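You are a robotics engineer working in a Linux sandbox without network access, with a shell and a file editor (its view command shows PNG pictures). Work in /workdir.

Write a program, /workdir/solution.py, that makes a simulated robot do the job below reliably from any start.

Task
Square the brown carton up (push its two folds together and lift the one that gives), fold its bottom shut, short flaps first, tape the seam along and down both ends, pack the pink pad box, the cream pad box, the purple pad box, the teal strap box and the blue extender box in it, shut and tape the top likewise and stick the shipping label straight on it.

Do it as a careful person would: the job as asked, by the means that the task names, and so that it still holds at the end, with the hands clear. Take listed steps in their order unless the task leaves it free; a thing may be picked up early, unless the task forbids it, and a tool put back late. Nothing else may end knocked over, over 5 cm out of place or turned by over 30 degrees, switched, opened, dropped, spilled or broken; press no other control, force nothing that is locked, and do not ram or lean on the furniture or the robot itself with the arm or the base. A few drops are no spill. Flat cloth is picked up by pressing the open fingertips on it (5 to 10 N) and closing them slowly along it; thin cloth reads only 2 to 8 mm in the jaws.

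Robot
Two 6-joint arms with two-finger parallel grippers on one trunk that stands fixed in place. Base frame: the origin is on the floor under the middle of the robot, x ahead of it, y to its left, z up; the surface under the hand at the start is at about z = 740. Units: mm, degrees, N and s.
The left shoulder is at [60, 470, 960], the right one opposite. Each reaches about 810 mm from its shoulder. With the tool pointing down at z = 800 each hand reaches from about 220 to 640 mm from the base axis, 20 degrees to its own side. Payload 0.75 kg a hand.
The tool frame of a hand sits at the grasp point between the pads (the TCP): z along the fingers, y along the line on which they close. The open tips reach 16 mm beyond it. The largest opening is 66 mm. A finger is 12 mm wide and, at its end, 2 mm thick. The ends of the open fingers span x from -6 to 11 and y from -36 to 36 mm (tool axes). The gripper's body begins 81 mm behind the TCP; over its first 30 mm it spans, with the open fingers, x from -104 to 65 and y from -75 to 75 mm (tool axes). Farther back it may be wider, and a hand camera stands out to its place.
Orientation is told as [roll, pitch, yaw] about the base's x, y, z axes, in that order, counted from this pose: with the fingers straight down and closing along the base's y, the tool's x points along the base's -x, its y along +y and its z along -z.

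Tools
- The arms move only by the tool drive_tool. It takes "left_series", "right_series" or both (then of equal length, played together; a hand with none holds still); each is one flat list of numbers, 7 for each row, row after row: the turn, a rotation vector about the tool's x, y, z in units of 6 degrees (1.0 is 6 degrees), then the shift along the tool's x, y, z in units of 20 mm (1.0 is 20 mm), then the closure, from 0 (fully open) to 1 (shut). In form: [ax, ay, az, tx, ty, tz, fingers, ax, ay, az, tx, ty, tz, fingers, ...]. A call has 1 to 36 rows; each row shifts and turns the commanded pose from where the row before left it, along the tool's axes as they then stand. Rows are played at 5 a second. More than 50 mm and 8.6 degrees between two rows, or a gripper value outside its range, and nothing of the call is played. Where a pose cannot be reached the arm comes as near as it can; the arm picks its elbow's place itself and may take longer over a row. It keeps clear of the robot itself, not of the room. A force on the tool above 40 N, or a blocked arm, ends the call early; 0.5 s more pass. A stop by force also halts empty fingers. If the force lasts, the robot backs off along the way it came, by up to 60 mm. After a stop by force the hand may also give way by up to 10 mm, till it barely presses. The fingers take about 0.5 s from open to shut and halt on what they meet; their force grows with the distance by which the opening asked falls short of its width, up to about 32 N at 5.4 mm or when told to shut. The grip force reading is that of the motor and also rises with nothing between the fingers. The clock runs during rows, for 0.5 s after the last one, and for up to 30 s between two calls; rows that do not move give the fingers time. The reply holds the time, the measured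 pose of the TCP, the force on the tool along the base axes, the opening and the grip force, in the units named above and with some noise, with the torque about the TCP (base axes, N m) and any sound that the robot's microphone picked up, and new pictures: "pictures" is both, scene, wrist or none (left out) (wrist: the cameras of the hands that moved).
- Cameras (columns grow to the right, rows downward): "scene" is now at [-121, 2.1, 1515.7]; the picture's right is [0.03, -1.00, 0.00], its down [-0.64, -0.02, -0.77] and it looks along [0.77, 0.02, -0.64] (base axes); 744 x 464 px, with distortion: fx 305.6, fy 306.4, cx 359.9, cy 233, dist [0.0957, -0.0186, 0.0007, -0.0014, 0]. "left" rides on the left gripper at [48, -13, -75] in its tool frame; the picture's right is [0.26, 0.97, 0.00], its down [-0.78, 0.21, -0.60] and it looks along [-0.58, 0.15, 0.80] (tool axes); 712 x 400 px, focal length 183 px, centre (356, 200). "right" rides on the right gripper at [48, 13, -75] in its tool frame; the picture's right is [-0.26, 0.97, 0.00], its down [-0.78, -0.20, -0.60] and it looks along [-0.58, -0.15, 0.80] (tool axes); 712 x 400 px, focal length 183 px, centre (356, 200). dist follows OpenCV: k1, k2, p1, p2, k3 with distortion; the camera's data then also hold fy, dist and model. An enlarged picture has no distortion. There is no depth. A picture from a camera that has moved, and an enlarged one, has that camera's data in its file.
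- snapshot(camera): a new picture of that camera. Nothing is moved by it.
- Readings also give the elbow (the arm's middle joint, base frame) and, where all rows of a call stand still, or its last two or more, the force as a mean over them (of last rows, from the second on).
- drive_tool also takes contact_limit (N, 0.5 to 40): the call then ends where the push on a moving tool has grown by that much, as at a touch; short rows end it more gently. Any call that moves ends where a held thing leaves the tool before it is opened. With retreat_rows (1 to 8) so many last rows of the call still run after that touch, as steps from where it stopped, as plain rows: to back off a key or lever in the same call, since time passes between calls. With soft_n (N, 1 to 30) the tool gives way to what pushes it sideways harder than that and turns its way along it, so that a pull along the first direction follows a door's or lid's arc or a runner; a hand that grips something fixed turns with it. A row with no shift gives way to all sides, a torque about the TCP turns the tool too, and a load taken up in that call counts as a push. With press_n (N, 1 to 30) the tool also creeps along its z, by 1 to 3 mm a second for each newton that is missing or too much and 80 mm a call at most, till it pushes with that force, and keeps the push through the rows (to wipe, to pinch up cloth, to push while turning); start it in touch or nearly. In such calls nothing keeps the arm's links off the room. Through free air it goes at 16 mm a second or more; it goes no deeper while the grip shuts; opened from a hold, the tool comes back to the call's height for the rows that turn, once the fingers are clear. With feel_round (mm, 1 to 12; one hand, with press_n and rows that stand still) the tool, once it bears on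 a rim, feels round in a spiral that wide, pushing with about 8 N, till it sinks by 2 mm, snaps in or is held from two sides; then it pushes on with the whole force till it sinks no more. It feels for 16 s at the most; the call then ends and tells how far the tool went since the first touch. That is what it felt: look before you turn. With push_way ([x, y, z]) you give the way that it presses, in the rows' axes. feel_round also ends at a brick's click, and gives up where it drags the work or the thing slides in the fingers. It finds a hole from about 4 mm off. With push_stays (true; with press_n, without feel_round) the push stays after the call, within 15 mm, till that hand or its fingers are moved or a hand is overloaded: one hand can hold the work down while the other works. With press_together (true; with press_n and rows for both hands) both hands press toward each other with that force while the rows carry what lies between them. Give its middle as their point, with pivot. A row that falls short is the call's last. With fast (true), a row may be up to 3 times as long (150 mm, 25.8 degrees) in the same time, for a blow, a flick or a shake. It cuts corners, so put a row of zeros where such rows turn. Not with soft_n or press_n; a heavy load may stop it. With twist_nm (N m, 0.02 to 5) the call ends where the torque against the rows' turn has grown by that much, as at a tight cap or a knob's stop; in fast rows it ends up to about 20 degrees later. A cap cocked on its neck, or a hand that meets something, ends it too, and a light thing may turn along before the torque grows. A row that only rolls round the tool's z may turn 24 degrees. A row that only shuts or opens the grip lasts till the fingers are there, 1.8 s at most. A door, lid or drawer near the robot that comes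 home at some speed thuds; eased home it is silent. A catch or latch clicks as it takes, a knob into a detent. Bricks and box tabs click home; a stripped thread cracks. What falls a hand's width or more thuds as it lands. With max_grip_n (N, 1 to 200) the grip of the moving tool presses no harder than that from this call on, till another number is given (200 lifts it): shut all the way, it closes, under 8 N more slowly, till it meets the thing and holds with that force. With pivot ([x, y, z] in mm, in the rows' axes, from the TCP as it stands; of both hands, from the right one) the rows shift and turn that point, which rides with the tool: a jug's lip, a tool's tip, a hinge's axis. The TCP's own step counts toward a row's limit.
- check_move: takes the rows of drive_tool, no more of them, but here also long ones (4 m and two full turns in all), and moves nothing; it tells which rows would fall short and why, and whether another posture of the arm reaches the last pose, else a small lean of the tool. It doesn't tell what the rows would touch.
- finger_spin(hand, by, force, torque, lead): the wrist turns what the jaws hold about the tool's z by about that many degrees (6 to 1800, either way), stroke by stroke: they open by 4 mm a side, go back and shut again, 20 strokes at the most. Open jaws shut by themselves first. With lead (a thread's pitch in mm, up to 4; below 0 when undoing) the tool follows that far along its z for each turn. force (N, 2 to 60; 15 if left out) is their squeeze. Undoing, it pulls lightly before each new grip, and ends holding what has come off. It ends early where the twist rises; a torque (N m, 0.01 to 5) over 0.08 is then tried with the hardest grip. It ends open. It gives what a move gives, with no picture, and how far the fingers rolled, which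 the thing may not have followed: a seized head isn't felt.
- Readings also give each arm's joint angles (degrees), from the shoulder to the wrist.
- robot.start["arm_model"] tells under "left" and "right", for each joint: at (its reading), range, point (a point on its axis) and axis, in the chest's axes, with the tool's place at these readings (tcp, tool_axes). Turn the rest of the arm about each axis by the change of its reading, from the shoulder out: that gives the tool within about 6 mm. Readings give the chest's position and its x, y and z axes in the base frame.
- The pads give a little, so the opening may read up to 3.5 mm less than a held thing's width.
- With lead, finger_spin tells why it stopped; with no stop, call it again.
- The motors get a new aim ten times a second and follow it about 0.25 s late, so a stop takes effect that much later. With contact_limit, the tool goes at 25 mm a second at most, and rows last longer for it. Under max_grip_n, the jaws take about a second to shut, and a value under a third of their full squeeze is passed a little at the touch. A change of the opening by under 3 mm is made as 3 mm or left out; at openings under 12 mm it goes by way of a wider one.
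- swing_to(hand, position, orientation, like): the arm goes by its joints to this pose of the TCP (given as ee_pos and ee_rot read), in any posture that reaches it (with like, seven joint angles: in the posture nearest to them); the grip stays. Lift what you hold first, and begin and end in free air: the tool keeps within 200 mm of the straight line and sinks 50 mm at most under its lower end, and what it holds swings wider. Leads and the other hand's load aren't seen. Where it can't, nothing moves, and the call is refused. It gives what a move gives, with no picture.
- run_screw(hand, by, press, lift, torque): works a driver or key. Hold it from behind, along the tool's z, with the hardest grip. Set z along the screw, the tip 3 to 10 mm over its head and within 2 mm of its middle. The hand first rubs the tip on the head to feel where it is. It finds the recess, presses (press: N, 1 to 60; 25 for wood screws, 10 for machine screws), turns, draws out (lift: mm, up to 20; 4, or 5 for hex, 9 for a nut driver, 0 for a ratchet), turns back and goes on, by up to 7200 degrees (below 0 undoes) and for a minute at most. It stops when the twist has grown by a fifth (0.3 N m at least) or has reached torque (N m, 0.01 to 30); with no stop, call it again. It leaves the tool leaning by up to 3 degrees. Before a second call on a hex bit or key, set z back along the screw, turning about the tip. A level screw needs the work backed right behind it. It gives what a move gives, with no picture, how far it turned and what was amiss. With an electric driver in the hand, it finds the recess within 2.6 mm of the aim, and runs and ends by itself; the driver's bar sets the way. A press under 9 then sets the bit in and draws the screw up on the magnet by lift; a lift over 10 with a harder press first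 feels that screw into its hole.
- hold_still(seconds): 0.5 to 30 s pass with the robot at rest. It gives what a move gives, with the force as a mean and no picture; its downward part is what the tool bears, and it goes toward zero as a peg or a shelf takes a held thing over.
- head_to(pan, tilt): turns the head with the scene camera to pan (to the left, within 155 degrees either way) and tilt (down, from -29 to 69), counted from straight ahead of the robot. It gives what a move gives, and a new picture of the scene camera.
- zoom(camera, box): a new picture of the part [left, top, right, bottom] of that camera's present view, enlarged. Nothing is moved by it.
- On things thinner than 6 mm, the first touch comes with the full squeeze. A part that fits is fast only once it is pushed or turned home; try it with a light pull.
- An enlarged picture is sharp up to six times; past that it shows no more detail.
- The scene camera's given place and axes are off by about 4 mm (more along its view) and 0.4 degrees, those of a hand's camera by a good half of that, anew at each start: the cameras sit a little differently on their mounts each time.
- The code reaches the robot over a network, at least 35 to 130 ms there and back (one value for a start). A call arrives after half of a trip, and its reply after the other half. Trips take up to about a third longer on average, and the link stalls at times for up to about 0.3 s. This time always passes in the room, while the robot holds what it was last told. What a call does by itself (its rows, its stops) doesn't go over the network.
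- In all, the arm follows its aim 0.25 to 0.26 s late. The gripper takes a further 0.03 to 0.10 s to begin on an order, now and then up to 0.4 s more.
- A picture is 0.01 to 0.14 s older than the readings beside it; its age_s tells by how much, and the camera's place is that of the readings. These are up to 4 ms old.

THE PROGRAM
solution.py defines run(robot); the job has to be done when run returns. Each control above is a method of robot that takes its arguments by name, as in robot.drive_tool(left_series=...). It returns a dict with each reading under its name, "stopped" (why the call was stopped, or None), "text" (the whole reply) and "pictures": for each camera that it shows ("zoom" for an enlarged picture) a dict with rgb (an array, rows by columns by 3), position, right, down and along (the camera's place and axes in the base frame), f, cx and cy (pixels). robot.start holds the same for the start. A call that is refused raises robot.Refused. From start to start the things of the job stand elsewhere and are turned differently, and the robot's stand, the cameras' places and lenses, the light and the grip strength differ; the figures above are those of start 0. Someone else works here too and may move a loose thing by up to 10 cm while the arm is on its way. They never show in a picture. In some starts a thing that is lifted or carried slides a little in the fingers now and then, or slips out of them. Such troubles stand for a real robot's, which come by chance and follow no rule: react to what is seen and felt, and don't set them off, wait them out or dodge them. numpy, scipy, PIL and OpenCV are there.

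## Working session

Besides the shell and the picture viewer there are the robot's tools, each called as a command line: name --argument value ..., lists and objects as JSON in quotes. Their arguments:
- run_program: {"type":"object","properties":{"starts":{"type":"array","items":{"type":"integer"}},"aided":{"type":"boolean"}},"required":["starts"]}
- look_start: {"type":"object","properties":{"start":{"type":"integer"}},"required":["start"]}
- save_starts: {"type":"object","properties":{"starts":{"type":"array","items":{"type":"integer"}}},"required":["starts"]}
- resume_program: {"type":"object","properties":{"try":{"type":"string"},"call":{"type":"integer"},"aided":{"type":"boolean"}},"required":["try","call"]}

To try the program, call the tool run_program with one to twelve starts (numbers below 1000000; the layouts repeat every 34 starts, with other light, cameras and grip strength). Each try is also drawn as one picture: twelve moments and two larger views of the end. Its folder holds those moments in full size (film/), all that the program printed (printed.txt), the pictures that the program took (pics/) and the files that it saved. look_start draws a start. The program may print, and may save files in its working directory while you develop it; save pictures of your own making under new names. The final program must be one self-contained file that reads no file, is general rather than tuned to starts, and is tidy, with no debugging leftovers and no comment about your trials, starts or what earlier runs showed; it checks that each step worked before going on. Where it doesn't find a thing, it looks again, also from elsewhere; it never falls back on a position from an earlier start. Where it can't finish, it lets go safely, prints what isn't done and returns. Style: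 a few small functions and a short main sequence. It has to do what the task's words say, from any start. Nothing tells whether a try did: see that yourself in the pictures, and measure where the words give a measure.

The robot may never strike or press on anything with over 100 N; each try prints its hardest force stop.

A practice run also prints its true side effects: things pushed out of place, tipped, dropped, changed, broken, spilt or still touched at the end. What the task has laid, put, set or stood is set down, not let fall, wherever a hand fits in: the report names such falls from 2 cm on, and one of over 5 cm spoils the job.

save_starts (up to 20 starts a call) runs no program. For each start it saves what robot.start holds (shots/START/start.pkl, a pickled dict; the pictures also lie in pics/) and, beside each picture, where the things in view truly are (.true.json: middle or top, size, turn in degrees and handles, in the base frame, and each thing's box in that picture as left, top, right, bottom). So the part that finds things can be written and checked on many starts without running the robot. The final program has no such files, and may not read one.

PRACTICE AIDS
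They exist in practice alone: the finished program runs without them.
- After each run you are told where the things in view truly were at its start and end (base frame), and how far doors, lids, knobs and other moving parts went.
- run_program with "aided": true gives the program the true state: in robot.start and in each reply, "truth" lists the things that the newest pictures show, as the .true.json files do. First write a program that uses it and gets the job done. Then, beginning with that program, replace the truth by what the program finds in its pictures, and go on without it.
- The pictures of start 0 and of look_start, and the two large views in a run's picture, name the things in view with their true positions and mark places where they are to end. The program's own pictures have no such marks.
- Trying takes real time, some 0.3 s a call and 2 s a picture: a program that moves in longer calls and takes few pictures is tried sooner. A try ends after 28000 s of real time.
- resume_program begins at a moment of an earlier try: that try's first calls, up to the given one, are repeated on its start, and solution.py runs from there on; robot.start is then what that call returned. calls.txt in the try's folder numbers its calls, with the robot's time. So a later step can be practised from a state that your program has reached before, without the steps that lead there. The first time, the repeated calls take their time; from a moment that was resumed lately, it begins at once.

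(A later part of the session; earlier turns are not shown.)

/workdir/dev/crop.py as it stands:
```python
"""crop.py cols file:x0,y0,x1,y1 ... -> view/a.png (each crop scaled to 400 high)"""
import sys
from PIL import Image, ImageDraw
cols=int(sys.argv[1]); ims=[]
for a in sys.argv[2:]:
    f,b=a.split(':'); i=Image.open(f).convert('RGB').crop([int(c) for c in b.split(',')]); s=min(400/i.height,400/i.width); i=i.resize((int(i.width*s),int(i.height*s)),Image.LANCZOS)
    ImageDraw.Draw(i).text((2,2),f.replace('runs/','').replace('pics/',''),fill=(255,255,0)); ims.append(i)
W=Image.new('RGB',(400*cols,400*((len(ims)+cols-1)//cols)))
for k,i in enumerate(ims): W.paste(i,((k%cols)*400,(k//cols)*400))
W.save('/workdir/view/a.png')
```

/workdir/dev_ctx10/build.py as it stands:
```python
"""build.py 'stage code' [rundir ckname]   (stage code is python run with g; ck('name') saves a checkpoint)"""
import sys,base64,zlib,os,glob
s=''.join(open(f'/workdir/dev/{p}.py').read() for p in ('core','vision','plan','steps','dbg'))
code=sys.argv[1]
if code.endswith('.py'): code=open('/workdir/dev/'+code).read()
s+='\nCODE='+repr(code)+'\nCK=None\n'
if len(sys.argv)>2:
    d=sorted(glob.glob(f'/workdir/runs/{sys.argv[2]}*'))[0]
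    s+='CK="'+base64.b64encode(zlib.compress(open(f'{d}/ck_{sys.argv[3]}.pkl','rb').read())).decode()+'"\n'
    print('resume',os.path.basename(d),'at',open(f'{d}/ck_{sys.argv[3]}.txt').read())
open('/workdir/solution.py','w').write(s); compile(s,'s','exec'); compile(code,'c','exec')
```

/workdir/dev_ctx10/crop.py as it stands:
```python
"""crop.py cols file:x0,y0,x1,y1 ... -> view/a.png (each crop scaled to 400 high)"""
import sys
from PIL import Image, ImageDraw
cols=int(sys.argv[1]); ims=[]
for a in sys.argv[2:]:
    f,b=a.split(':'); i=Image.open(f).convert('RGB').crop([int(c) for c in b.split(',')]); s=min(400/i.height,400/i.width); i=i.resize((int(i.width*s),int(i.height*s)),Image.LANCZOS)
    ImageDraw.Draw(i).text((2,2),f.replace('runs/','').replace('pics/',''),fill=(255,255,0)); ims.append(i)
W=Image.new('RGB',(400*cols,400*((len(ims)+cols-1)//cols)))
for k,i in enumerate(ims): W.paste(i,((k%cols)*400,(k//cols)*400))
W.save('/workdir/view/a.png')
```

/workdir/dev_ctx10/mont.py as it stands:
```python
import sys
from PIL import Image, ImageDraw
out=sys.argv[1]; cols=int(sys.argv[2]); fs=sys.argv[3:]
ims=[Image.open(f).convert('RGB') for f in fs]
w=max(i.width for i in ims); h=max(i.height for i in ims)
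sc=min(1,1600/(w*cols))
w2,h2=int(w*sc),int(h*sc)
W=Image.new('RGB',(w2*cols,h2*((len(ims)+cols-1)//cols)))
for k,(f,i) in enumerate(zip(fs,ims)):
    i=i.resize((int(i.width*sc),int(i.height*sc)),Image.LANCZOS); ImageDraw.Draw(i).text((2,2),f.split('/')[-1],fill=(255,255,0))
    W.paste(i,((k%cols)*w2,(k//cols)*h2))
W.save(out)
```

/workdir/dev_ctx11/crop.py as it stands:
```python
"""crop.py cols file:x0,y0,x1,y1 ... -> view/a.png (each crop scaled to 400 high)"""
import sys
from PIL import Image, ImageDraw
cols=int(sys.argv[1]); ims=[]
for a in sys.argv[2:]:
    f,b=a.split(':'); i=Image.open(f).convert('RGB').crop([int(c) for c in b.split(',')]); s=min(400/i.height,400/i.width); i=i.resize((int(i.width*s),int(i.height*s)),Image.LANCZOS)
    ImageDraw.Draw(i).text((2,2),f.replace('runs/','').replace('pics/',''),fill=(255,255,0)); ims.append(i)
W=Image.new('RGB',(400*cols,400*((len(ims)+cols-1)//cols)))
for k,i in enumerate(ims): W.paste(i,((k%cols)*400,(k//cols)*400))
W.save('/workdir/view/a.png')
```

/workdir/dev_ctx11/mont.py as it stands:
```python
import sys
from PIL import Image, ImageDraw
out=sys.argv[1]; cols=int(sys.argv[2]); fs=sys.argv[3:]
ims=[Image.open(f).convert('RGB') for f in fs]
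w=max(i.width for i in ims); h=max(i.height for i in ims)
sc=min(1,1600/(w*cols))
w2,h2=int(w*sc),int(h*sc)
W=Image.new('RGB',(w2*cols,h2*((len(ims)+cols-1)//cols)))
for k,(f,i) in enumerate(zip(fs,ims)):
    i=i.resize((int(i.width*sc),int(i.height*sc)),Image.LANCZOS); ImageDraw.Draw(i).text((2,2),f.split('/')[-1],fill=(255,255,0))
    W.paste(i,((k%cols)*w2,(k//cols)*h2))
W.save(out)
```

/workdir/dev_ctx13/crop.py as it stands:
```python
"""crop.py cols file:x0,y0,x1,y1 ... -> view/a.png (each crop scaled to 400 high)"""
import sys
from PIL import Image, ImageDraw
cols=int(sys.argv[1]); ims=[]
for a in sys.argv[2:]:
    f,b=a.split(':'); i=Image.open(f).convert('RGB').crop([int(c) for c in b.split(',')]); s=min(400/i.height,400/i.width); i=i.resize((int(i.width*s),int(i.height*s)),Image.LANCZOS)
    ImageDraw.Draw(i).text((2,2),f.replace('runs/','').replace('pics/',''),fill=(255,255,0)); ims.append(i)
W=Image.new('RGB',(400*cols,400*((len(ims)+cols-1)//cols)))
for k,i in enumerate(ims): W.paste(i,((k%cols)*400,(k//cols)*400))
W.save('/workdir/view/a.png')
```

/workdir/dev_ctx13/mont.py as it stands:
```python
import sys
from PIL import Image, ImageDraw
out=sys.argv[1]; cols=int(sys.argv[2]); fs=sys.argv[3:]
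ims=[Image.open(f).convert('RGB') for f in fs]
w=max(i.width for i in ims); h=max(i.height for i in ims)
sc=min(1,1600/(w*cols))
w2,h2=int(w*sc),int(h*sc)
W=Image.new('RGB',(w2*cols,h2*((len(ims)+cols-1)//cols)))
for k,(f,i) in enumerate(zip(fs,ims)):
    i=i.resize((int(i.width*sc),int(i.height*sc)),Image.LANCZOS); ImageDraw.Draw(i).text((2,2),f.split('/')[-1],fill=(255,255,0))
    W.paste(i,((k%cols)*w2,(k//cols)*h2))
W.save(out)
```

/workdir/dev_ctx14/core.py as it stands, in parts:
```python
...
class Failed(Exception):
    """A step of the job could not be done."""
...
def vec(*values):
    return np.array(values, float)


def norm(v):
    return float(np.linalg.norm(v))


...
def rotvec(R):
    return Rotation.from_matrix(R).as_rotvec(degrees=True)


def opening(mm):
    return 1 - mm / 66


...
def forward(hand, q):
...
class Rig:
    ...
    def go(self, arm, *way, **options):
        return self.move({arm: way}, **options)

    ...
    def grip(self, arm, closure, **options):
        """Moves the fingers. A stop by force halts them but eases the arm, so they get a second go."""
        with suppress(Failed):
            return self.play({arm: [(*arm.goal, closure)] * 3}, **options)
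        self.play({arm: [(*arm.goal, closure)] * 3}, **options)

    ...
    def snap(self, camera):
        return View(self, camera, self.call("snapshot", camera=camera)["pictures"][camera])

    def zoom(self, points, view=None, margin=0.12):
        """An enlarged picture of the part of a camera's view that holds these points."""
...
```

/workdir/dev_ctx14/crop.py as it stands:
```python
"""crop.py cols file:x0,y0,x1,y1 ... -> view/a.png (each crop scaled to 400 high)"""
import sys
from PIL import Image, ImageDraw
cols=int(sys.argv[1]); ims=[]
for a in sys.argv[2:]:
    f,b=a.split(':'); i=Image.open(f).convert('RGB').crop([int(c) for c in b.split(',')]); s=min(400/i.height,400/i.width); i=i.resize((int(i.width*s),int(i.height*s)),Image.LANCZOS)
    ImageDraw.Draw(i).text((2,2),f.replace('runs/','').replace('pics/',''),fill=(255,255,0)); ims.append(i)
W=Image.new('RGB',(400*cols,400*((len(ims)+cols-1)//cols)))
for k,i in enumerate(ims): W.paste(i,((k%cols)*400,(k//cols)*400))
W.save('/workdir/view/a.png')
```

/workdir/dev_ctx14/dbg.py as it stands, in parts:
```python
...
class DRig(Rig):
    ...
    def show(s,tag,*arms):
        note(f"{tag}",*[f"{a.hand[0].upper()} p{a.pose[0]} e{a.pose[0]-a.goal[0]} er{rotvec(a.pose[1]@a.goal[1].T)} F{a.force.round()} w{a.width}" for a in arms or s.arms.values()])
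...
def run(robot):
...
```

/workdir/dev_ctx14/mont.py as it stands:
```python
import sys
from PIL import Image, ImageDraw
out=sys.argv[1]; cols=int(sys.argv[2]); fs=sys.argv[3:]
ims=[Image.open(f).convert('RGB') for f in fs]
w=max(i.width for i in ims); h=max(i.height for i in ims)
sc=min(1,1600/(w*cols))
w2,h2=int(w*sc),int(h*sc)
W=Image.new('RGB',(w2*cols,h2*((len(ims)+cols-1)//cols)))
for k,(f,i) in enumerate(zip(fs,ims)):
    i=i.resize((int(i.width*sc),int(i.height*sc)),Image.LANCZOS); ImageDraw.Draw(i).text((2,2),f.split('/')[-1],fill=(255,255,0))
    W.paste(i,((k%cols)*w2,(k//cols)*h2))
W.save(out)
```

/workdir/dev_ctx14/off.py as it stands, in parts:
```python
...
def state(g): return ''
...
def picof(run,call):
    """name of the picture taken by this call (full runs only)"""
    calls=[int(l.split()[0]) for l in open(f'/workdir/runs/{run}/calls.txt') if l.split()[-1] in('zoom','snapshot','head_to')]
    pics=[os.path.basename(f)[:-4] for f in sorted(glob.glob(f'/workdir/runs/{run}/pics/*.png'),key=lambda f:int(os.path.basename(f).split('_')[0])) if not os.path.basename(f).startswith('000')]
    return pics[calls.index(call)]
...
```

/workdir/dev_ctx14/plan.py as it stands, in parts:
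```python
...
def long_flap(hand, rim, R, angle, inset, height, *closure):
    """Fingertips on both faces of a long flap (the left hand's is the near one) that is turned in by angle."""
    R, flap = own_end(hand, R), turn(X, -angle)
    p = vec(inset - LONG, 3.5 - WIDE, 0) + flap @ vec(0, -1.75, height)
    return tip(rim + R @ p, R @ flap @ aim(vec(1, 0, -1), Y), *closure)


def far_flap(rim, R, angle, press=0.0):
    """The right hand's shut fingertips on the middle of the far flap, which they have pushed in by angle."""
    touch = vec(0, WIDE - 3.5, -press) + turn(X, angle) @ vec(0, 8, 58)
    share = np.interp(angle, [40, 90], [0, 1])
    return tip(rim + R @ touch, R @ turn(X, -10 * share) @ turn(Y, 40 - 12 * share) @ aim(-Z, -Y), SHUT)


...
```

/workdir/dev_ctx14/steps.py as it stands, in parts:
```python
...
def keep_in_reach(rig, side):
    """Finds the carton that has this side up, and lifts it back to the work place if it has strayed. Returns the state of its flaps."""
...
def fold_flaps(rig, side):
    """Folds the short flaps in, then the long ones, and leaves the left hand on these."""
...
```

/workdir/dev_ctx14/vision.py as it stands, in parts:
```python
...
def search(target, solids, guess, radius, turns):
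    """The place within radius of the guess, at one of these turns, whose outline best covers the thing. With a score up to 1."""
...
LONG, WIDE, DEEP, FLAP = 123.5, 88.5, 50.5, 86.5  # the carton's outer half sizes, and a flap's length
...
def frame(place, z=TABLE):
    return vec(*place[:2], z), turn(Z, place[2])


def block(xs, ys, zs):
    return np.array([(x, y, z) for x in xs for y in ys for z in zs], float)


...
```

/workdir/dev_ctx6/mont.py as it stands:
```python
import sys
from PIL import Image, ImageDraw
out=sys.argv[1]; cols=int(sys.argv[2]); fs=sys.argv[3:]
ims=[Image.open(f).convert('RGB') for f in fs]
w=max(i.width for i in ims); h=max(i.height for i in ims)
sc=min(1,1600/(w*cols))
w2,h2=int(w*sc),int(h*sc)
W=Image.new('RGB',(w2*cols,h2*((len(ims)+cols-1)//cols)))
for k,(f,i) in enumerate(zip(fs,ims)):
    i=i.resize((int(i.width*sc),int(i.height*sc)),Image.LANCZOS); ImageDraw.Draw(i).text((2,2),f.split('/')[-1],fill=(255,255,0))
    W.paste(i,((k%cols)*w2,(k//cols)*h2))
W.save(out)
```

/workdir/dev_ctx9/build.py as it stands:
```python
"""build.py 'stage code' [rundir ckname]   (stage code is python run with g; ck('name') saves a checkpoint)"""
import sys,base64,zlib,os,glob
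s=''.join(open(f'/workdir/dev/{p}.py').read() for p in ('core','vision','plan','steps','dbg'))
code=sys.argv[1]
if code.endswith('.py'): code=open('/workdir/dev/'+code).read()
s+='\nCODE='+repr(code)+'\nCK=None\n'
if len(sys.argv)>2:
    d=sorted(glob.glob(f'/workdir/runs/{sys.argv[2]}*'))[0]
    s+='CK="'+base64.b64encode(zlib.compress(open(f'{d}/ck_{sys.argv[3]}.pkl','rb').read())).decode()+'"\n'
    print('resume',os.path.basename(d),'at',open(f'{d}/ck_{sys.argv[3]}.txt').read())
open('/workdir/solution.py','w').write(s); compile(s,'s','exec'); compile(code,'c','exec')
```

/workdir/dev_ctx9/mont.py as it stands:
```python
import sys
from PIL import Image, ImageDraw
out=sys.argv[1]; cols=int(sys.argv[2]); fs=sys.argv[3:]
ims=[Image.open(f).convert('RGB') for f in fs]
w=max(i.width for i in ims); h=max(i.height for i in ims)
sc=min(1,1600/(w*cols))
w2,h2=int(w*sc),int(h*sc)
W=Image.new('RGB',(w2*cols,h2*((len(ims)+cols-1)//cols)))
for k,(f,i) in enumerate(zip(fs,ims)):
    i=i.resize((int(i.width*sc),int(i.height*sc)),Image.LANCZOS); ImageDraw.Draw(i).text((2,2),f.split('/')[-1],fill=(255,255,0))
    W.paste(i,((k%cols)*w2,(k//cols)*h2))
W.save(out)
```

```bash
cd /workdir && cat dev/dbg.py
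```

```text
import json, time, pickle, traceback, os
np.set_printoptions(precision=1,suppress=True,linewidth=200)
G=None
def note(*a):
    with open('log.txt','a') as f: print(f"[{G.n if G else 0}]",*a,file=f)
class DRig(Rig):
    def __init__(s,robot):
        s.n=0; s.truth={}; s.seen=[]; s.reply=robot.start; s.took(robot.start); super().__init__(robot)
    def took(s,r):
        if 'truth' in r: s.seen=[t['name'] for t in r['truth']]
        for t in r.get('truth',[]): s.truth[t['name']]=t
    def call(s,name,**kw):
        s.n+=1
        try: r=super().call(name,**kw)
        except Failed as e:
            s.n-=1; note('REFUSED',name,str(e)[:300]); raise
        s.took(r)
        if name in('zoom','snapshot'):
            with open('at.pkl','ab') as f: pickle.dump((s.n,{h:(a.read,a.joints,a.width) for h,a in s.arms.items()},dict(s.places),{k:s.truth[k] for k in s.seen}),f)
        if 'left_ee_pos' in r:
            s.reply=r
            if name in('drive_tool','hold_still','swing_to') and not r['stopped']:
                with open('kp.txt','a') as f:
                    for h,a in s.arms.items():
                        if h+'_series' in kw or kw.get('hand')==h: print(h,name,*np.round(np.r_[inverse(h,*a.told,a.flipped),inverse(h,*a.read,a.flipped),a.force,r[h+'_torque']],3).tolist(),file=f)
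            extra=[l[:260] for l in r['text'].split('\n') if not l.startswith(('clock','left_','right_','chest','head pan','stops so far','left joints','right joints'))]
            if extra and name!='head_to': note('  !',name,extra)
        return r
    def show(s,tag,*arms):
        note(f"{tag}",*[f"{a.hand[0].upper()} p{a.pose[0]} e{a.pose[0]-a.goal[0]} er{rotvec(a.pose[1]@a.goal[1].T)} F{a.force.round()} w{a.width}" for a in arms or s.arms.values()])
    def peek(s,P,half=250):
        return s.zoom([P+half*d for d in (Y,-Y)],margin=0)
def state(g):
    T=g.truth; c=T.get('brown carton',{})
    return ' '.join(map(str,['C' if 'brown carton' in g.seen else 'C(old)',c.get('centre'),c.get('yaw'),'tilt',c.get('tilt'),*[f"{n[13:].replace(' flap','').replace('bottom','b').replace('top','t').replace(' ','.')}={T[n]['now']:.0f}" for n in sorted(g.seen) if 'now' in T[n] and (abs(T[n]['now'])>3 or 'wall' in n)]]))
def thing(g,key):
    return ' '.join(('' if n in g.seen else 'OLD ')+f"{t['centre']} yaw {t.get('yaw')} tilt {t.get('tilt')}" for n,t in g.truth.items() if key in n)
def savepic(name,rgb): cv2.imwrite(name,np.ascontiguousarray(rgb[:,:,::-1]))
def ck(name,**st):
    g=G
    while os.path.exists(f'ck_{name}.pkl'): name+='+'
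    d={k:v for k,v in g.__dict__.items() if k not in('robot','arms','left','right','scene','reply')}
    d['reply']={k:v for k,v in g.reply.items() if k!='pictures'}
    d['_arms']={h:dict(a.__dict__) for h,a in g.arms.items()}
    d['_scene']={k:v for k,v in g.scene.__dict__.items() if k not in('rgb','colour')}; d['_shape']=g.scene.rgb.shape
    pickle.dump((d,st),open(f'ck_{name}.pkl','wb')); open(f'ck_{name}.txt','w').write(f"{g.n} {g.reply['clock']}")
    note(f"CK {name} t={g.reply['clock']}",state(g))
def restore(robot):
    import base64,zlib
    d,st=pickle.loads(zlib.decompress(base64.b64decode(CK[min(CK,key=lambda t:abs(t-robot.start["clock"]))])))
    g=DRig.__new__(DRig); DRig.__init__(g,robot); arms=g.arms; g.__dict__.update(d)
    for h in HANDS: arms[h].__dict__.update(d['_arms'][h])
    g.scene=View.__new__(View); g.scene.__dict__.update(d['_scene']); g.scene.rgb=np.zeros(d['_shape'],np.uint8)
    return g,st
def run(robot):
    global G
    G,st=restore(robot) if CK else (DRig(robot),{})
    env=globals(); env.update(st); env.update(g=G,rig=G,robot=robot)
    try: exec(CODE,env)
    except Exception as e:
        note('EXC',traceback.format_exc()[-900:]); print('EXC',repr(e)[:200]); G.show('at exc'); note(state(G))
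        try: G.snap('scene')
        except Exception: pass

def R_yaw(R,yaw): return heading(R[:,0])+wrap(yaw-heading(R[:,0]),180)
def gunlog(g,rim=None,R=None,grip=None):
    if 'red tape gun' not in g.truth: return f'w {g.right.width} F {norm(g.right.force):.0f} miss {g.right.miss[:3]@R if rim is not None else 0}'
    A=g.right; T=g.truth['red tape gun']; O,ax=held_gun(A,grip or GUN_GRIP)
    c,h=np.array(T['centre']),np.array(T['handles'][0]); d=unit(c-h); n=unit(np.cross(d,ax[:,1])); a=turn(n,-10.6)@d; b=np.cross(n,a)
    s=f"pivot {np.degrees(np.arcsin(a@ax[:,2])):.1f} O-err {ax.T@(c+37*a+8.5*b-O)} w {A.width} {'' if 'red tape gun' in g.seen else 'OLD'}"
    if rim is None: return s
    C=g.truth['brown carton']; RT=turn(Z,R_yaw(R,C['yaw'])); cc=np.array(C['centre'],float)
    rimT=cc+RT[:,1]*86.75*np.sign((rim-cc)@RT[:,1]); rimT[2]=rim[2]
    lean=np.degrees(np.arctan2(a@R[:,0],-a[2])); tilt=np.degrees(np.arcsin(a@R[:,1]))
    u=unit(Z-(Z@d)*d); v=np.cross(d,u); k=np.clip(cos(T['tilt'])/u[2],-1,1); zz=max((k*u+s_*np.sqrt(1-k*k)*v for s_ in(1,-1)),key=lambda z:z@ax[:,2]); axis=np.degrees(np.arcsin(RT.T@zz))[::2].round()
    return f"w {A.width} l {lean:.0f} t {tilt:.0f} ax {axis} m {(A.miss[:3]@R).round()} true {(RT.T@(c+141*a-51.5*b-rimT)).round()} mine {(R.T@(O+ax@ROLLER-rim)).round()} F {norm(A.force):.0f}"
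def away(g,rim,R,grip):
    p,Q=gun_on(rim,R,-LONG-45,-30,40,grip); g.go(g.right,(p,Q),gun_on(rim,R,-LONG-45,70,30,grip),gun_on(rim,R,LONG,110,10,grip),step=15)
def inspect(g,rim,R):
    g.shift(g.left,70*Z); w=rim+R@vec(-LONG,0,-25); p=w+R@vec(-120,0,70)
    g.swing(g.left,p,aim(w-p,R[:,1])@turn(Y,20),(False,True)); v=g.snap('left')
    g.zoom([w+R@vec(0,a,b) for a in(-90,90) for b in(-60,50)],v)


def job(g,first=0,last=99):
    names=[(a[0] if a else f.__name__) for f,*a in JOB]
    first=names.index(first) if isinstance(first,str) else first; last=names.index(last) if isinstance(last,str) else last
    for name,step in list(zip(names,JOB))[first:last+1]:
        attempt(g,*step); ck(name)
        if name in('blue','press_label'): g.peek(frame(g.places['carton'])[0]+100*Z,190)
    note('JOB END')
def inspect_r(g,rim,R):
    w=rim+R@vec(LONG,0,-25); p=w+R@vec(90,-30,130)
    g.swing(g.right,p,aim(w-p,-R[:,1])@turn(Y,20),(False,True)); v=g.snap('right')
    g.zoom([w+R@vec(0,a,b) for a in(-90,90) for b in(-60,50)],v)
```

```bash
cd /workdir && cat > /tmp/a.py <<'E'
exec(open('/workdir/dev/off.py').read())
import subprocess
a=[]
for s,c in ((70,218),(70,1044),(72,173),(73,684),(75,165),(79,674)):
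    r=f'100_start{s}'; a.append(f'runs/{r}/pics/{picof(r,c)}.png:270,120,620,420')
subprocess.run(['python3','dev/crop.py','3',*a])
E
python3 /tmp/a.py
```

```text
(no output)
```

View /workdir/view/a.png

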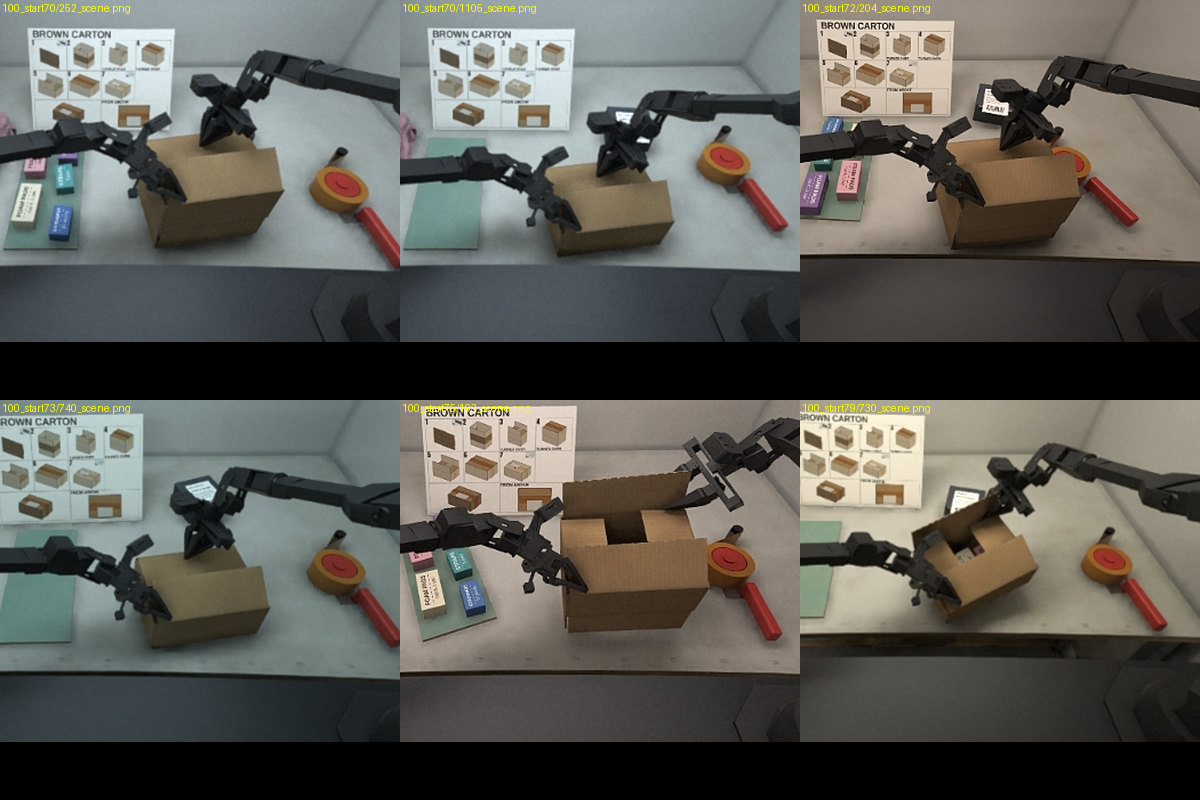

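```bash
cd /workdir && cat > /tmp/a.py <<'E'
exec(open('/workdir/dev/off.py').read())
Q=far_flap(vec(0,0,0),frame(vec(0,0,-77))[1],90)[1]
for r in sorted(glob.glob('runs/094_start*')+glob.glob('runs/100_start*')):
    out=[]
    for l in open(r+'/kp.txt'):
        w=l.split()
        if w[0]!='right' or w[1]!='drive_tool': continue
        v=np.array(w[2:],float); t=forward('right',v[:6]); m=forward('right',v[6:12])
        if norm(rotvec(Q.T@m[1]))<14 and (t[0]-m[0])[2]<-3 and m[0][2]<975: out.append(f"p{m[0].round()} lag{(t[0]-m[0]).round()} F{v[12:15].round()} q5 {v[10]:.0f}")
    print(r[5:],*out[:2],sep=' | ')
E
python3 /tmp/a.py | sed 's/\. / /g; s/\.]/]/g; s/  */ /g'
```

```text
094_start35 | p[ 426 -153 938] lag[ -6 -0 -18] F[17 3 28] q5 -81
094_start36 | p[ 360 -297 935] lag[-1 -0 -4] F[ 2 -1 10] q5 -68 | p[ 382 -231 947] lag[ -8 1 -20] F[12 -4 34] q5 -73
094_start37 | p[ 381 -309 929] lag[-1 0 -3] F[ 4 -1 9] q5 -69 | p[ 404 -239 942] lag[ -8 1 -21] F[15 -3 33] q5 -74
094_start41 | p[ 416 -207 947] lag[ -7 1 -19] F[14 -2 30] q5 -76 | p[ 403 -233 863] lag[ -5 -1 -19] F[ 3 -4 29] q5 -65
094_start44 | p[ 424 -231 948] lag[ -7 1 -20] F[12 -4 32] q5 -73 | p[ 441 -209 863] lag[ -5 0 -19] F[ 7 -4 31] q5 -66
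094_start49 | p[ 377 -299 929] lag[-2 -0 -3] F[ 3 -0 10] q5 -65 | p[ 398 -229 941] lag[ -9 0 -20] F[14 -2 33] q5 -71
094_start50 | p[ 434 -157 951] lag[ -6 -1 -21] F[16 3 30] q5 -83 | p[ 426 -181 866] lag[ -6 1 -19] F[ 7 -4 31] q5 -69
094_start55 | p[ 423 -209 944] lag[ -8 0 -20] F[14 -1 32] q5 -74 | p[ 401 -260 859] lag[ -6 -1 -18] F[ 5 -7 36] q5 -64
094_start62
094_start65 | p[ 448 -153 944] lag[ -6 0 -23] F[20 5 32] q5 -84
094_start66 | p[ 418 -211 949] lag[ -9 -0 -24] F[16 -1 34] q5 -75 | p[ 437 -205 864] lag[ -6 1 -19] F[ 7 -4 31] q5 -68
094_start67 | p[ 437 -198 948] lag[ -7 1 -20] F[15 -0 30] q5 -76 | p[ 448 -189 863] lag[ -4 1 -18] F[ 2 -4 22] q5 -70
100_start68 | p[ 390 -224 943] lag[ -8 -0 -20] F[11 -3 33] q5 -69 | p[ 448 -190 859] lag[ -6 0 -21] F[ 1 -6 27] q5 -69
100_start69 | p[ 433 -154 938] lag[ -8 -0 -21] F[17 3 31] q5 -81 | p[ 440 -151 854] lag[ -4 -1 -20] F[ 3 -2 26] q5 -73
100_start70 | p[ 345 -299 852] lag[-2 -1 -4] F[3 0 8] q5 -56
100_start71 | p[ 408 -265 931] lag[-2 -0 -5] F[ 4 -0 10] q5 -72 | p[ 420 -193 942] lag[ -8 -0 -21] F[17 0 31] q5 -79
100_start72 | p[ 354 -295 929] lag[-1 -1 -4] F[ 3 0 10] q5 -67 | p[ 436 -194 858] lag[ -6 0 -19] F[ 3 -6 29] q5 -72
100_start73 | p[ 387 -226 960] lag[ -7 2 -21] F[12 -7 37] q5 -69
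100_start74 | p[ 382 -220 946] lag[ -7 0 -18] F[10 -4 33] q5 -69 | p[ 426 -207 861] lag[ -5 0 -18] F[ 0 -6 29] q5 -66
100_start75
100_start76 | p[ 424 -209 949] lag[ -9 1 -24] F[18 -1 36] q5 -75 | p[ 452 -190 865] lag[ -6 1 -20] F[ 7 -5 28] q5 -69
100_start77 | p[ 423 -243 952] lag[ -8 1 -21] F[11 -5 34] q5 -72 | p[ 458 -193 868] lag[ -3 1 -18] F[ 1 -7 28] q5 -69
100_start78 | p[ 408 -243 948] lag[ -6 2 -19] F[11 -3 33] q5 -71 | p[ 437 -209 863] lag[ -5 -0 -18] F[ 0 -5 27] q5 -66
100_start79 | p[ 428 -239 949] lag[ -6 1 -20] F[14 -2 32] q5 -73 | p[ 452 -158 864] lag[ -7 1 -18] F[ 6 -5 26] q5 -67
```

```bash
cd /workdir && cat > /tmp/a.py <<'E'
import re,glob,numpy as np
for r in sorted(glob.glob('runs/094_start*')+glob.glob('runs/100_start*')):
    out=[];p=None
    for l in open(r+'/log.txt'):
        m=re.search(r'\] +(rolled|behind|far|round) C \[([^\]]*)\] (\S+) tilt (\S+)(.*)',l)
        if not m: continue
        v=np.array([*map(float,m[2].split(',')),float(m[3])]); fl=dict(re.findall(r'(\S+)=(\S+)',m[5]))
        if m[1]=='rolled': p=v; side='b' if v[2]>850 else 't'; out.append(f"| {side} {v[[0,1,3]].astype(int)}")
        else:
            far=fl.get('back.b' if side=='b' else 'front.t'); out.append(f"{m[1][0]}{(v-p)[[0,1,3]].astype(int)}"+(f"f{far}" if m[1]=='behind' else '')); p=v
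    print(r[5:8],r[14:],*out)
E
python3 /tmp/a.py | sed 's/  */ /g; s/\[ /[/g'
```

```text
094 35 | b [307 -188 -67] b[-9 -3 -2]f24 f[-5 -2 -1] r[0 1 -1]
094 36 | b [278 -240 -78] b[-9 -2 -2]f24 f[-4 -1 -1] r[0 0 -1]
094 37 | b [289 -254 -79] b[-10 -3 -1]f25 f[-5 -1 -1] r[1 0 -1] | t [491 -168 -71] b[-10 -16 -4]f18 f[0 0 0] r[0 0 0]
094 41 | b [296 -227 -76] b[-8 -3 -1]f24 f[-4 -1 0] r[1 1 -1] | t [449 -209 -71] b[-8 -12 -3]f20 f[-1 -2 0] r[0 0 -1]
094 44 | b [295 -243 -78] b[-7 -2 -1]f24 f[-5 -1 -1] r[1 0 -1] | t [482 -188 -74] b[-11 -17 -4]f18 f[0 -1 -1] r[0 1 0]
094 49 | b [276 -244 -80] b[-7 -2 -1]f23 f[-4 -1 0] r[1 1 -1] | t [449 -217 -71] b[-7 -18 -5]f17 f[-1 -1 0] r[1 0 0]
094 50 | b [320 -190 -66] b[-8 -3 -2]f22 f[-9 -3 -3] r[0 -1 0] | t [475 -154 -72] b[-8 -16 -4]f17 f[-4 -6 -2] r[2 0 0]
094 55 | b [296 -232 -75] b[-8 -2 -2]f24 f[-5 -1 -1] r[0 0 0] | t [442 -240 -72] b[-9 -12 -3]f18 f[0 -1 0] r[0 1 0]
094 62 | b [322 -184 -65] b[-9 -3 -2]f24 f[-8 -2 -2] r[1 0 0] | t [473 -120 -67] b[5 35 9]fNone | t [476 -102 -66] b[2 -24 -8]f17 f[-14 -29 -10] r[0 1 0]
094 65 | b [330 -189 -66] b[-9 -3 -1]f22 f[-10 -3 -3] r[0 1 -1]
094 66 | b [298 -226 -75] b[-9 -3 -1]f25 f[-7 -2 -1] r[0 1 -1] | t [483 -177 -73] b[-8 -11 -3]f24 f[-1 -2 0] r[1 1 -1]
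094 67 | b [312 -223 -75] b[-8 -2 -1]f25 f[-4 -2 -1] r[0 2 -1] | t [488 -164 -70] b[-8 -16 -4]f18 f[0 -1 0] r[0 1 0]
100 68 | b [263 -226 -81] b[-7 -2 0]f24 f[-5 -2 -1] r[1 1 -1] | t [493 -168 -74] b[-12 -14 -3]f18 f[-2 -3 -1] r[2 0 -1]
100 69 | b [313 -189 -68] b[-9 -3 -1]f25 f[-7 -2 -2] r[1 0 0] | t [485 -122 -67] b[-6 -25 -6]f16 f[-4 -2 -1] r[1 0 0]
100 70 | b [285 -241 -78] b[-10 -3 -2]f25 | t [433 -212 -79] b[-7 -8 -2]f25
100 71 | b [306 -221 -72] b[-8 -3 -1]f24 f[-6 -2 -1] r[0 2 -2] | t [487 -162 -72] b[-10 -15 -3]f17 f[-2 -2 -1] r[0 0 0]
100 72 | b [267 -232 -80] b[-9 -2 -1]f25 | t [492 -162 -72] b[-5 -8 -1]f24 f[-3 -3 -1] r[2 1 -1]
100 73 | b [256 -235 -80] b[-13 -5 -2]f20 f[-4 1 -3] r[0 1 0] | t [489 -155 -72] b[-10 -27 -6]f19
100 74 | b [254 -228 -80] b[-7 -2 -1]f24 f[-3 -1 -1] r[1 1 0] | t [468 -184 -73] b[-9 -14 -3]f18 f[-1 -2 -1] r[0 0 0]
100 75 | b [293 -230 -77]
100 76 | b [301 -225 -76] b[-9 -3 -1]f25 f[-9 -3 -2] r[0 1 0] | t [493 -164 -72] b[-10 -16 -4]f18 f[-2 -3 -1] r[1 1 0]
100 77 | b [293 -255 -81] b[-8 -2 -1]f24 f[-4 -1 -1] r[1 1 0] | t [495 -168 -72] b[-10 -16 -4]f17 f[-1 -3 -1] r[0 1 0]
100 78 | b [279 -253 -80] b[-6 -2 -1]f25 f[-6 -1 -1] r[2 1 -2] | t [475 -187 -73] b[-9 -14 -4]f18 f[-1 -1 0] r[0 0 0]
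100 79 | b [289 -260 -78] b[-8 -3 0]f24 f[-7 -2 -1] r[1 2 -1] | t [483 -170 -73] b[13 35 8]f-4 | t [485 -141 -75] b[-4 -13 -4]f23 f[-1 -4 -1] r[4 0 -3]
```

```bash
cd /workdir && cat dev/build.py && cat > dev/e41.py <<'E'
def leave_long_flap(rig, arm, rim, R):
    def see(tag):
        rig.show(f"  L {tag} "+state(rig), arm)
        if arm.hand=='right': rig.zoom(rim+block((0,LONG+60),(0,WIDE+40),(-10,130))@R.T); rig.snap('right')
    rig.go(arm, long_flap(arm.hand, rim, R, 24, 40, 0)); see('24')
    rig.grip(arm, opening(24)); see('open')
    rig.go(arm, long_flap(arm.hand, rim, R, 22, 35, 45), step=10); see('up')
    rig.go(arm, long_flap(arm.hand, rim, R, 22, 0, 62), step=15); see('half')
    rig.go(arm, long_flap(arm.hand, rim, R, 22, -35, 80), step=15); see('out')
    raise Failed('x')
keep_in_reach(g,'bottom')
fold_flaps(g,'bottom')
E
python3 dev/build.py e41.py 100_start75 turn_bottom_up
```

```text
"""build.py 'stage code' [rundir ckname]...   (stage code is python run with g; ck('name') saves a checkpoint)"""
import sys,base64,zlib,os,glob
s=''.join(open(f'/workdir/dev/{p}.py').read() for p in ('core','vision','plan','steps','dbg'))
code=sys.argv[1]
if code.endswith('.py'): code=open('/workdir/dev/'+code).read()
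s+='\nCODE='+repr(code)+'\nCK={}\n'
for run,name in zip(sys.argv[2::2],sys.argv[3::2]):
    d=sorted(glob.glob(f'/workdir/runs/{run}*'))[0]; n,t=open(f'{d}/ck_{name}.txt').read().split()
    s+=f'CK[{t}]="'+base64.b64encode(zlib.compress(open(f'{d}/ck_{name}.pkl','rb').read())).decode()+'"\n'
    print('resume',os.path.basename(d),'at',n,t)
open('/workdir/solution.py','w').write(s); compile(s,'s','exec'); compile(code,'c','exec')
resume 100_start75 at 138 185.9
```

resume_program --try "100_start75" --call 138 --aided true

```text
start 75: the program ran to its end; ended at 234 s after 37 calls; force stops 0; side effects: order carton is still touched; order carton left bottom is still touched; order carton back bottom is still touched; order carton right bottom is still touched; order carton front bottom is still touched; picture: runs/101_start75/film.png
truly, at the start (base frame, mm): pink pad box middle [538.0, 214.0, 767.0], turned 22.0 degrees; brown carton inside top [375.0, -155.0, 828.0], turned -81.0 degrees; cream pad box middle [402.0, 165.0, 767.0], turned 17.0 degrees; purple pad box middle [610.0, 148.0, 767.0], turned 20.0 degrees; teal strap box middle [494.0, 107.0, 764.0], turned 23.0 degrees; blue extender box middle [389.0, 69.0, 764.0], turned 16.0 degrees; shipping label middle [661.0, -323.0, 815.0], turned -85.0 degrees; brown carton front bottom flap middle [326.0, -163.0, 742.0], turned to 0.0 degrees (shut 90.0, open 0.0); brown carton left bottom flap middle [325.0, -127.0, 749.0], turned to 0.0 degrees (shut 90.0, open 0.0); brown carton left wall middle [413.0, -114.0, 749.0], turned to 2.0 degrees (shut 90.0, open 0.0); brown carton back bottom flap middle [352.0, -331.0, 752.0], turned to 0.0 degrees (shut 90.0, open 0.0); brown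 carton back wall middle [445.0, -316.0, 752.0], turned to 178.0 degrees (shut 90.0, open 0.0); brown carton left top flap middle [502.0, -100.0, 749.0], turned to 0.0 degrees (shut 90.0, open 0.0); brown carton front top flap middle [511.0, -134.0, 742.0], turned to 0.0 degrees (shut 90.0, open 0.0); brown carton back top flap middle [538.0, -302.0, 752.0], turned to 0.0 degrees (shut 90.0, open 0.0); label feeder middle [687.0, -321.0, 777.0], turned -85.0 degrees
truly, at the end (base frame, mm): brown carton middle [282.0, -241.0, 887.0], turned -90.0 degrees; pink pad box middle [539.0, 215.0, 767.0], turned 22.0 degrees; cream pad box middle [402.0, 166.0, 767.0], turned 17.0 degrees; purple pad box middle [610.0, 149.0, 767.0], turned 19.0 degrees; teal strap box middle [494.0, 108.0, 764.0], turned 22.0 degrees; blue extender box middle [391.0, 70.0, 764.0], turned 17.0 degrees; brown carton left bottom flap middle [360.0, -162.0, 938.0], turned to 91.9 degrees (shut 90.0, open 0.0); brown carton back bottom flap middle [448.0, -239.0, 1005.0], turned to -10.2 degrees (shut 90.0, open 0.0); brown carton right bottom flap middle [362.0, -318.0, 956.0], turned to 84.8 degrees (shut 90.0, open 0.0); brown carton left wall middle [369.0, -122.0, 890.0], turned to 87.6 degrees (shut 90.0, open 0.0); brown carton front bottom flap middle [302.0, -234.0, 971.0], turned to 46.8 degrees (shut 90.0, open 0.0); brown carton back wall middle [453.0, -247.0, 912.0], turned to 92.4 degrees (shut 90.0, open 0.0); brown carton right wall middle [367.0, -365.0, 910.0], turned to 87.6 degrees (shut 90.0, open 0.0); brown carton left top flap middle [381.0, -130.0, 801.0], turned to 0.0 degrees (shut 90.0, open 0.0); brown carton front top flap middle [293.0, -248.0, 795.0], turned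 to -1.5 degrees (shut 90.0, open 0.0); brown carton back top flap middle [467.0, -255.0, 819.0], turned to -1.1 degrees (shut 90.0, open 0.0)
truly, parts that move: brown carton front bottom flap turns from 90 (shut) to 0 (open) degrees: 0 at the start, 0 to 51.4 on the way, 46.8 at the end; brown carton left bottom flap turns from 90 (shut) to 0 (open) degrees: 0 at the start, 0 to 104.8 on the way, 91.9 at the end; brown carton left wall turns from 90 (shut) to 0 (open) degrees: 2 at the start, 2 to 135 on the way, 87.6 at the end; brown carton back bottom flap turns from 90 (shut) to 0 (open) degrees: 0 at the start, -10.2 to 49.3 on the way, -10.2 at the end; brown carton back wall turns from 90 (shut) to 0 (open) degrees: 178 at the start, 45 to 178 on the way, 92.4 at the end; brown carton left top flap turns from 90 (shut) to 0 (open) degrees: 0 at the start, 0 to 0 on the way, 0 at the end; brown carton front top flap turns from 90 (shut) to 0 (open) degrees: 0 at the start, -1.5 to 1.4 on the way, -1.5 at the end; brown carton back top flap turns from 90 (shut) to 0 (open) degrees: 0 at the start, -1.1 to 4.6 on the way, -1.1 at the end
EXC Failed('x')
```

```bash
cd /workdir && grep " L \|rolled" runs/101_start75/log.txt | sed 's/\.0\b//g; s/  */ /g; s/\[ /[/g' | cut -c1-260; ls runs/101_start75/pics | tail -12 | tr '\n' ' '; python3 dev/mont.py view/a.png 3 $(ls runs/101_start75/pics/*zoom.png | tail -5) $(ls runs/101_start75/pics/*right.png | tail -3)
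```

```text
[159] rolled C [294, -229, 876] -77 tilt 90 back.b=49 back.wall=90 front.b=48 left.b=93 left.wall=90 right.b=92 right.wall=90
[160] L 24 C [294, -229, 876] -77 tilt 90 back.b=27 back.wall=90 front.b=48 left.b=93 left.wall=90 right.b=88 right.wall=90 R p[480.5 -282. 944.4] e[0.2 -1.5 5.8] er[0.1 -0.6 -0. ] F[-17. -1. 14.] w3.1
[163] L open C [288, -232, 876] -77 tilt 90 back.b=24 back.wall=89 front.b=49 left.b=93 left.wall=91 right.b=92 right.wall=91 R p[481.4 -281. 946.7] e[1.1 -0.6 8.1] er[0.6 -0.5 -0.2] F[0. -0. 2.] w23.8
[166] L up C [276, -236, 880] -81 tilt 88 back.b=21 back.wall=90 front.b=51 left.b=92 left.wall=90 right.b=87 right.wall=90 R p[465.7 -298.5 962.5] e[0. -9. -17.9] er[-1.9 1.1 0.2] F[4. 2. -12.] w23.8
[169] L half C(old) [276, -236, 880] -81 tilt 88 back.b=6 back.wall=92 front.b=51 left.b=92 left.wall=88 right.b=86 right.wall=88 R p[459.8 -319.6 976.8] e[-8.8 5.4 -19.3] er[-1.3 2.7 1.9] F[-9. 14. -14.] w24.6
[172] L out C [281, -241, 887] -90 tilt 82 back.b=-10 back.wall=92 front.b=47 left.b=92 left.wall=88 right.b=85 right.wall=88 R p[454.6 -332.5 991.5] e[-16.5 28. -21.4] er[-0.6 4. 4.7] F[-13. 30. -19.] w25
[174] at exc L p[291.2 -139.7 945.5] e[14. -1.1 9.4] er[-1.8 -2.1 1.1] F[5. -10. 6.] w6.6 R p[454.6 -332.5 991.5] e[-16.5 28. -21.4] er[-0.6 4. 4.7] F[-13. 30. -19.] w25
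198_right.json 198_right.png 200_zoom.json 200_zoom.png 201_right.json 201_right.png 203_zoom.json 203_zoom.png 204_right.json 204_right.png 205_scene.json 205_scene.png 
```

View /workdir/view/a.png

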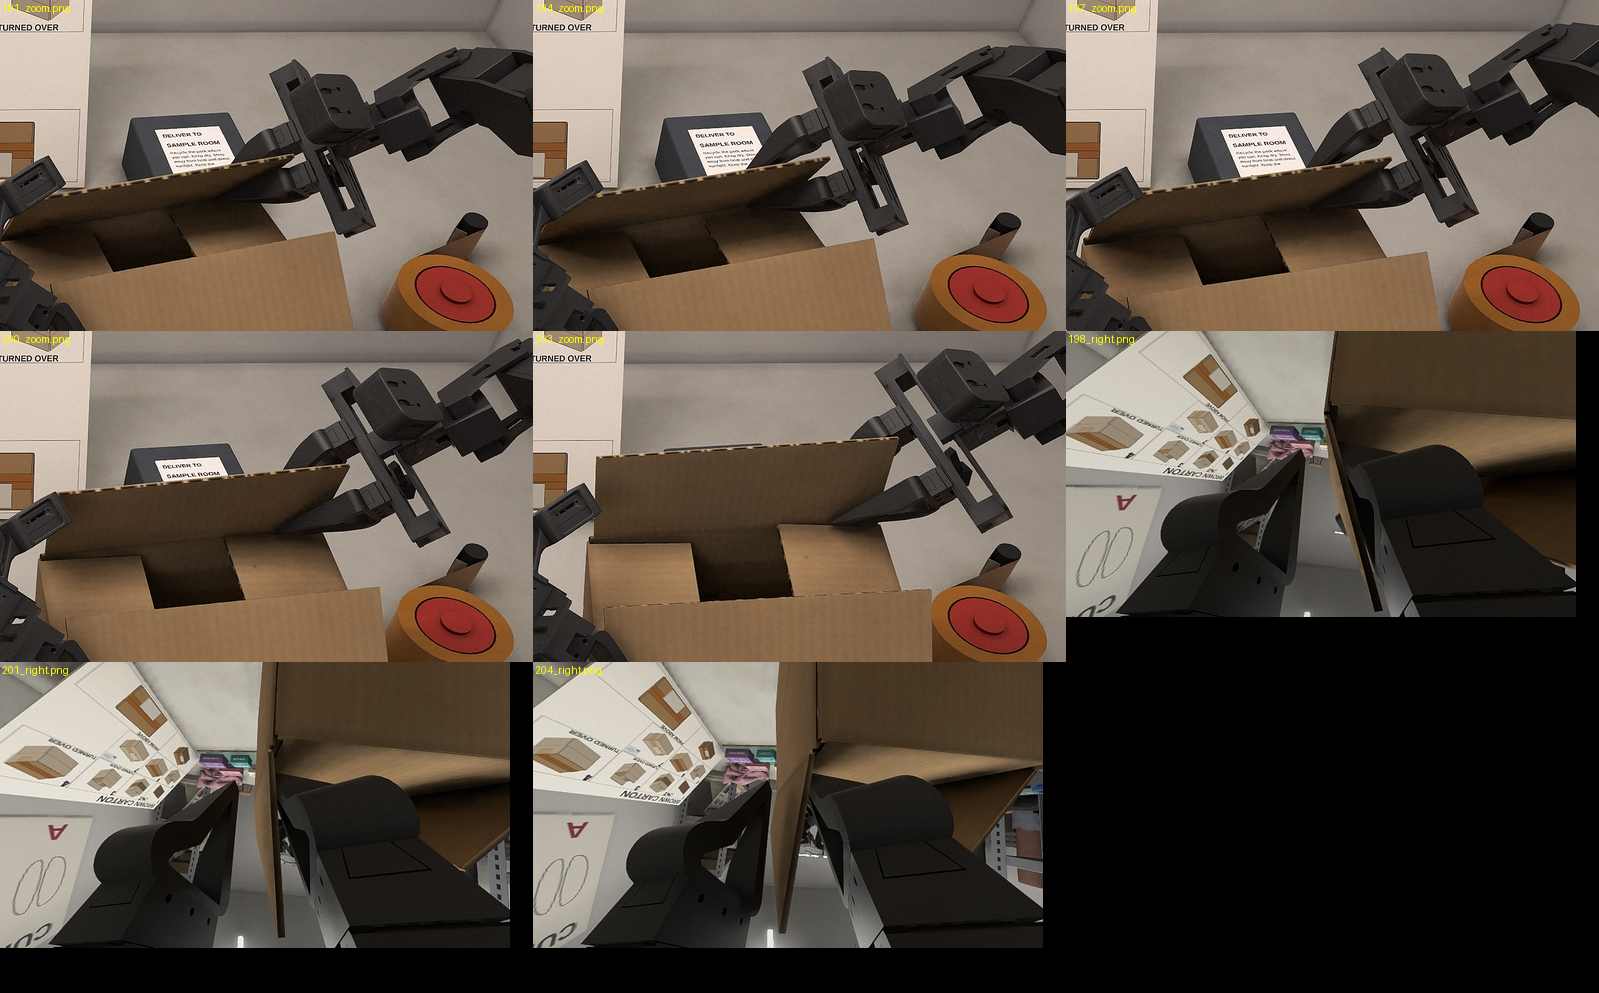

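```bash
cd /workdir && d=runs/101_start75/pics; python3 dev/crop.py 4 $d/192_right.png:310,100,490,280 $d/195_right.png:310,100,490,280 $d/198_right.png:310,100,490,280 $d/204_right.png:310,100,490,280 $d/191_zoom.png:260,200,440,380 $d/194_zoom.png:260,200,440,380 $d/197_zoom.png:280,200,460,380 $d/203_zoom.png:360,180,540,360
```

```text
(no output)
```

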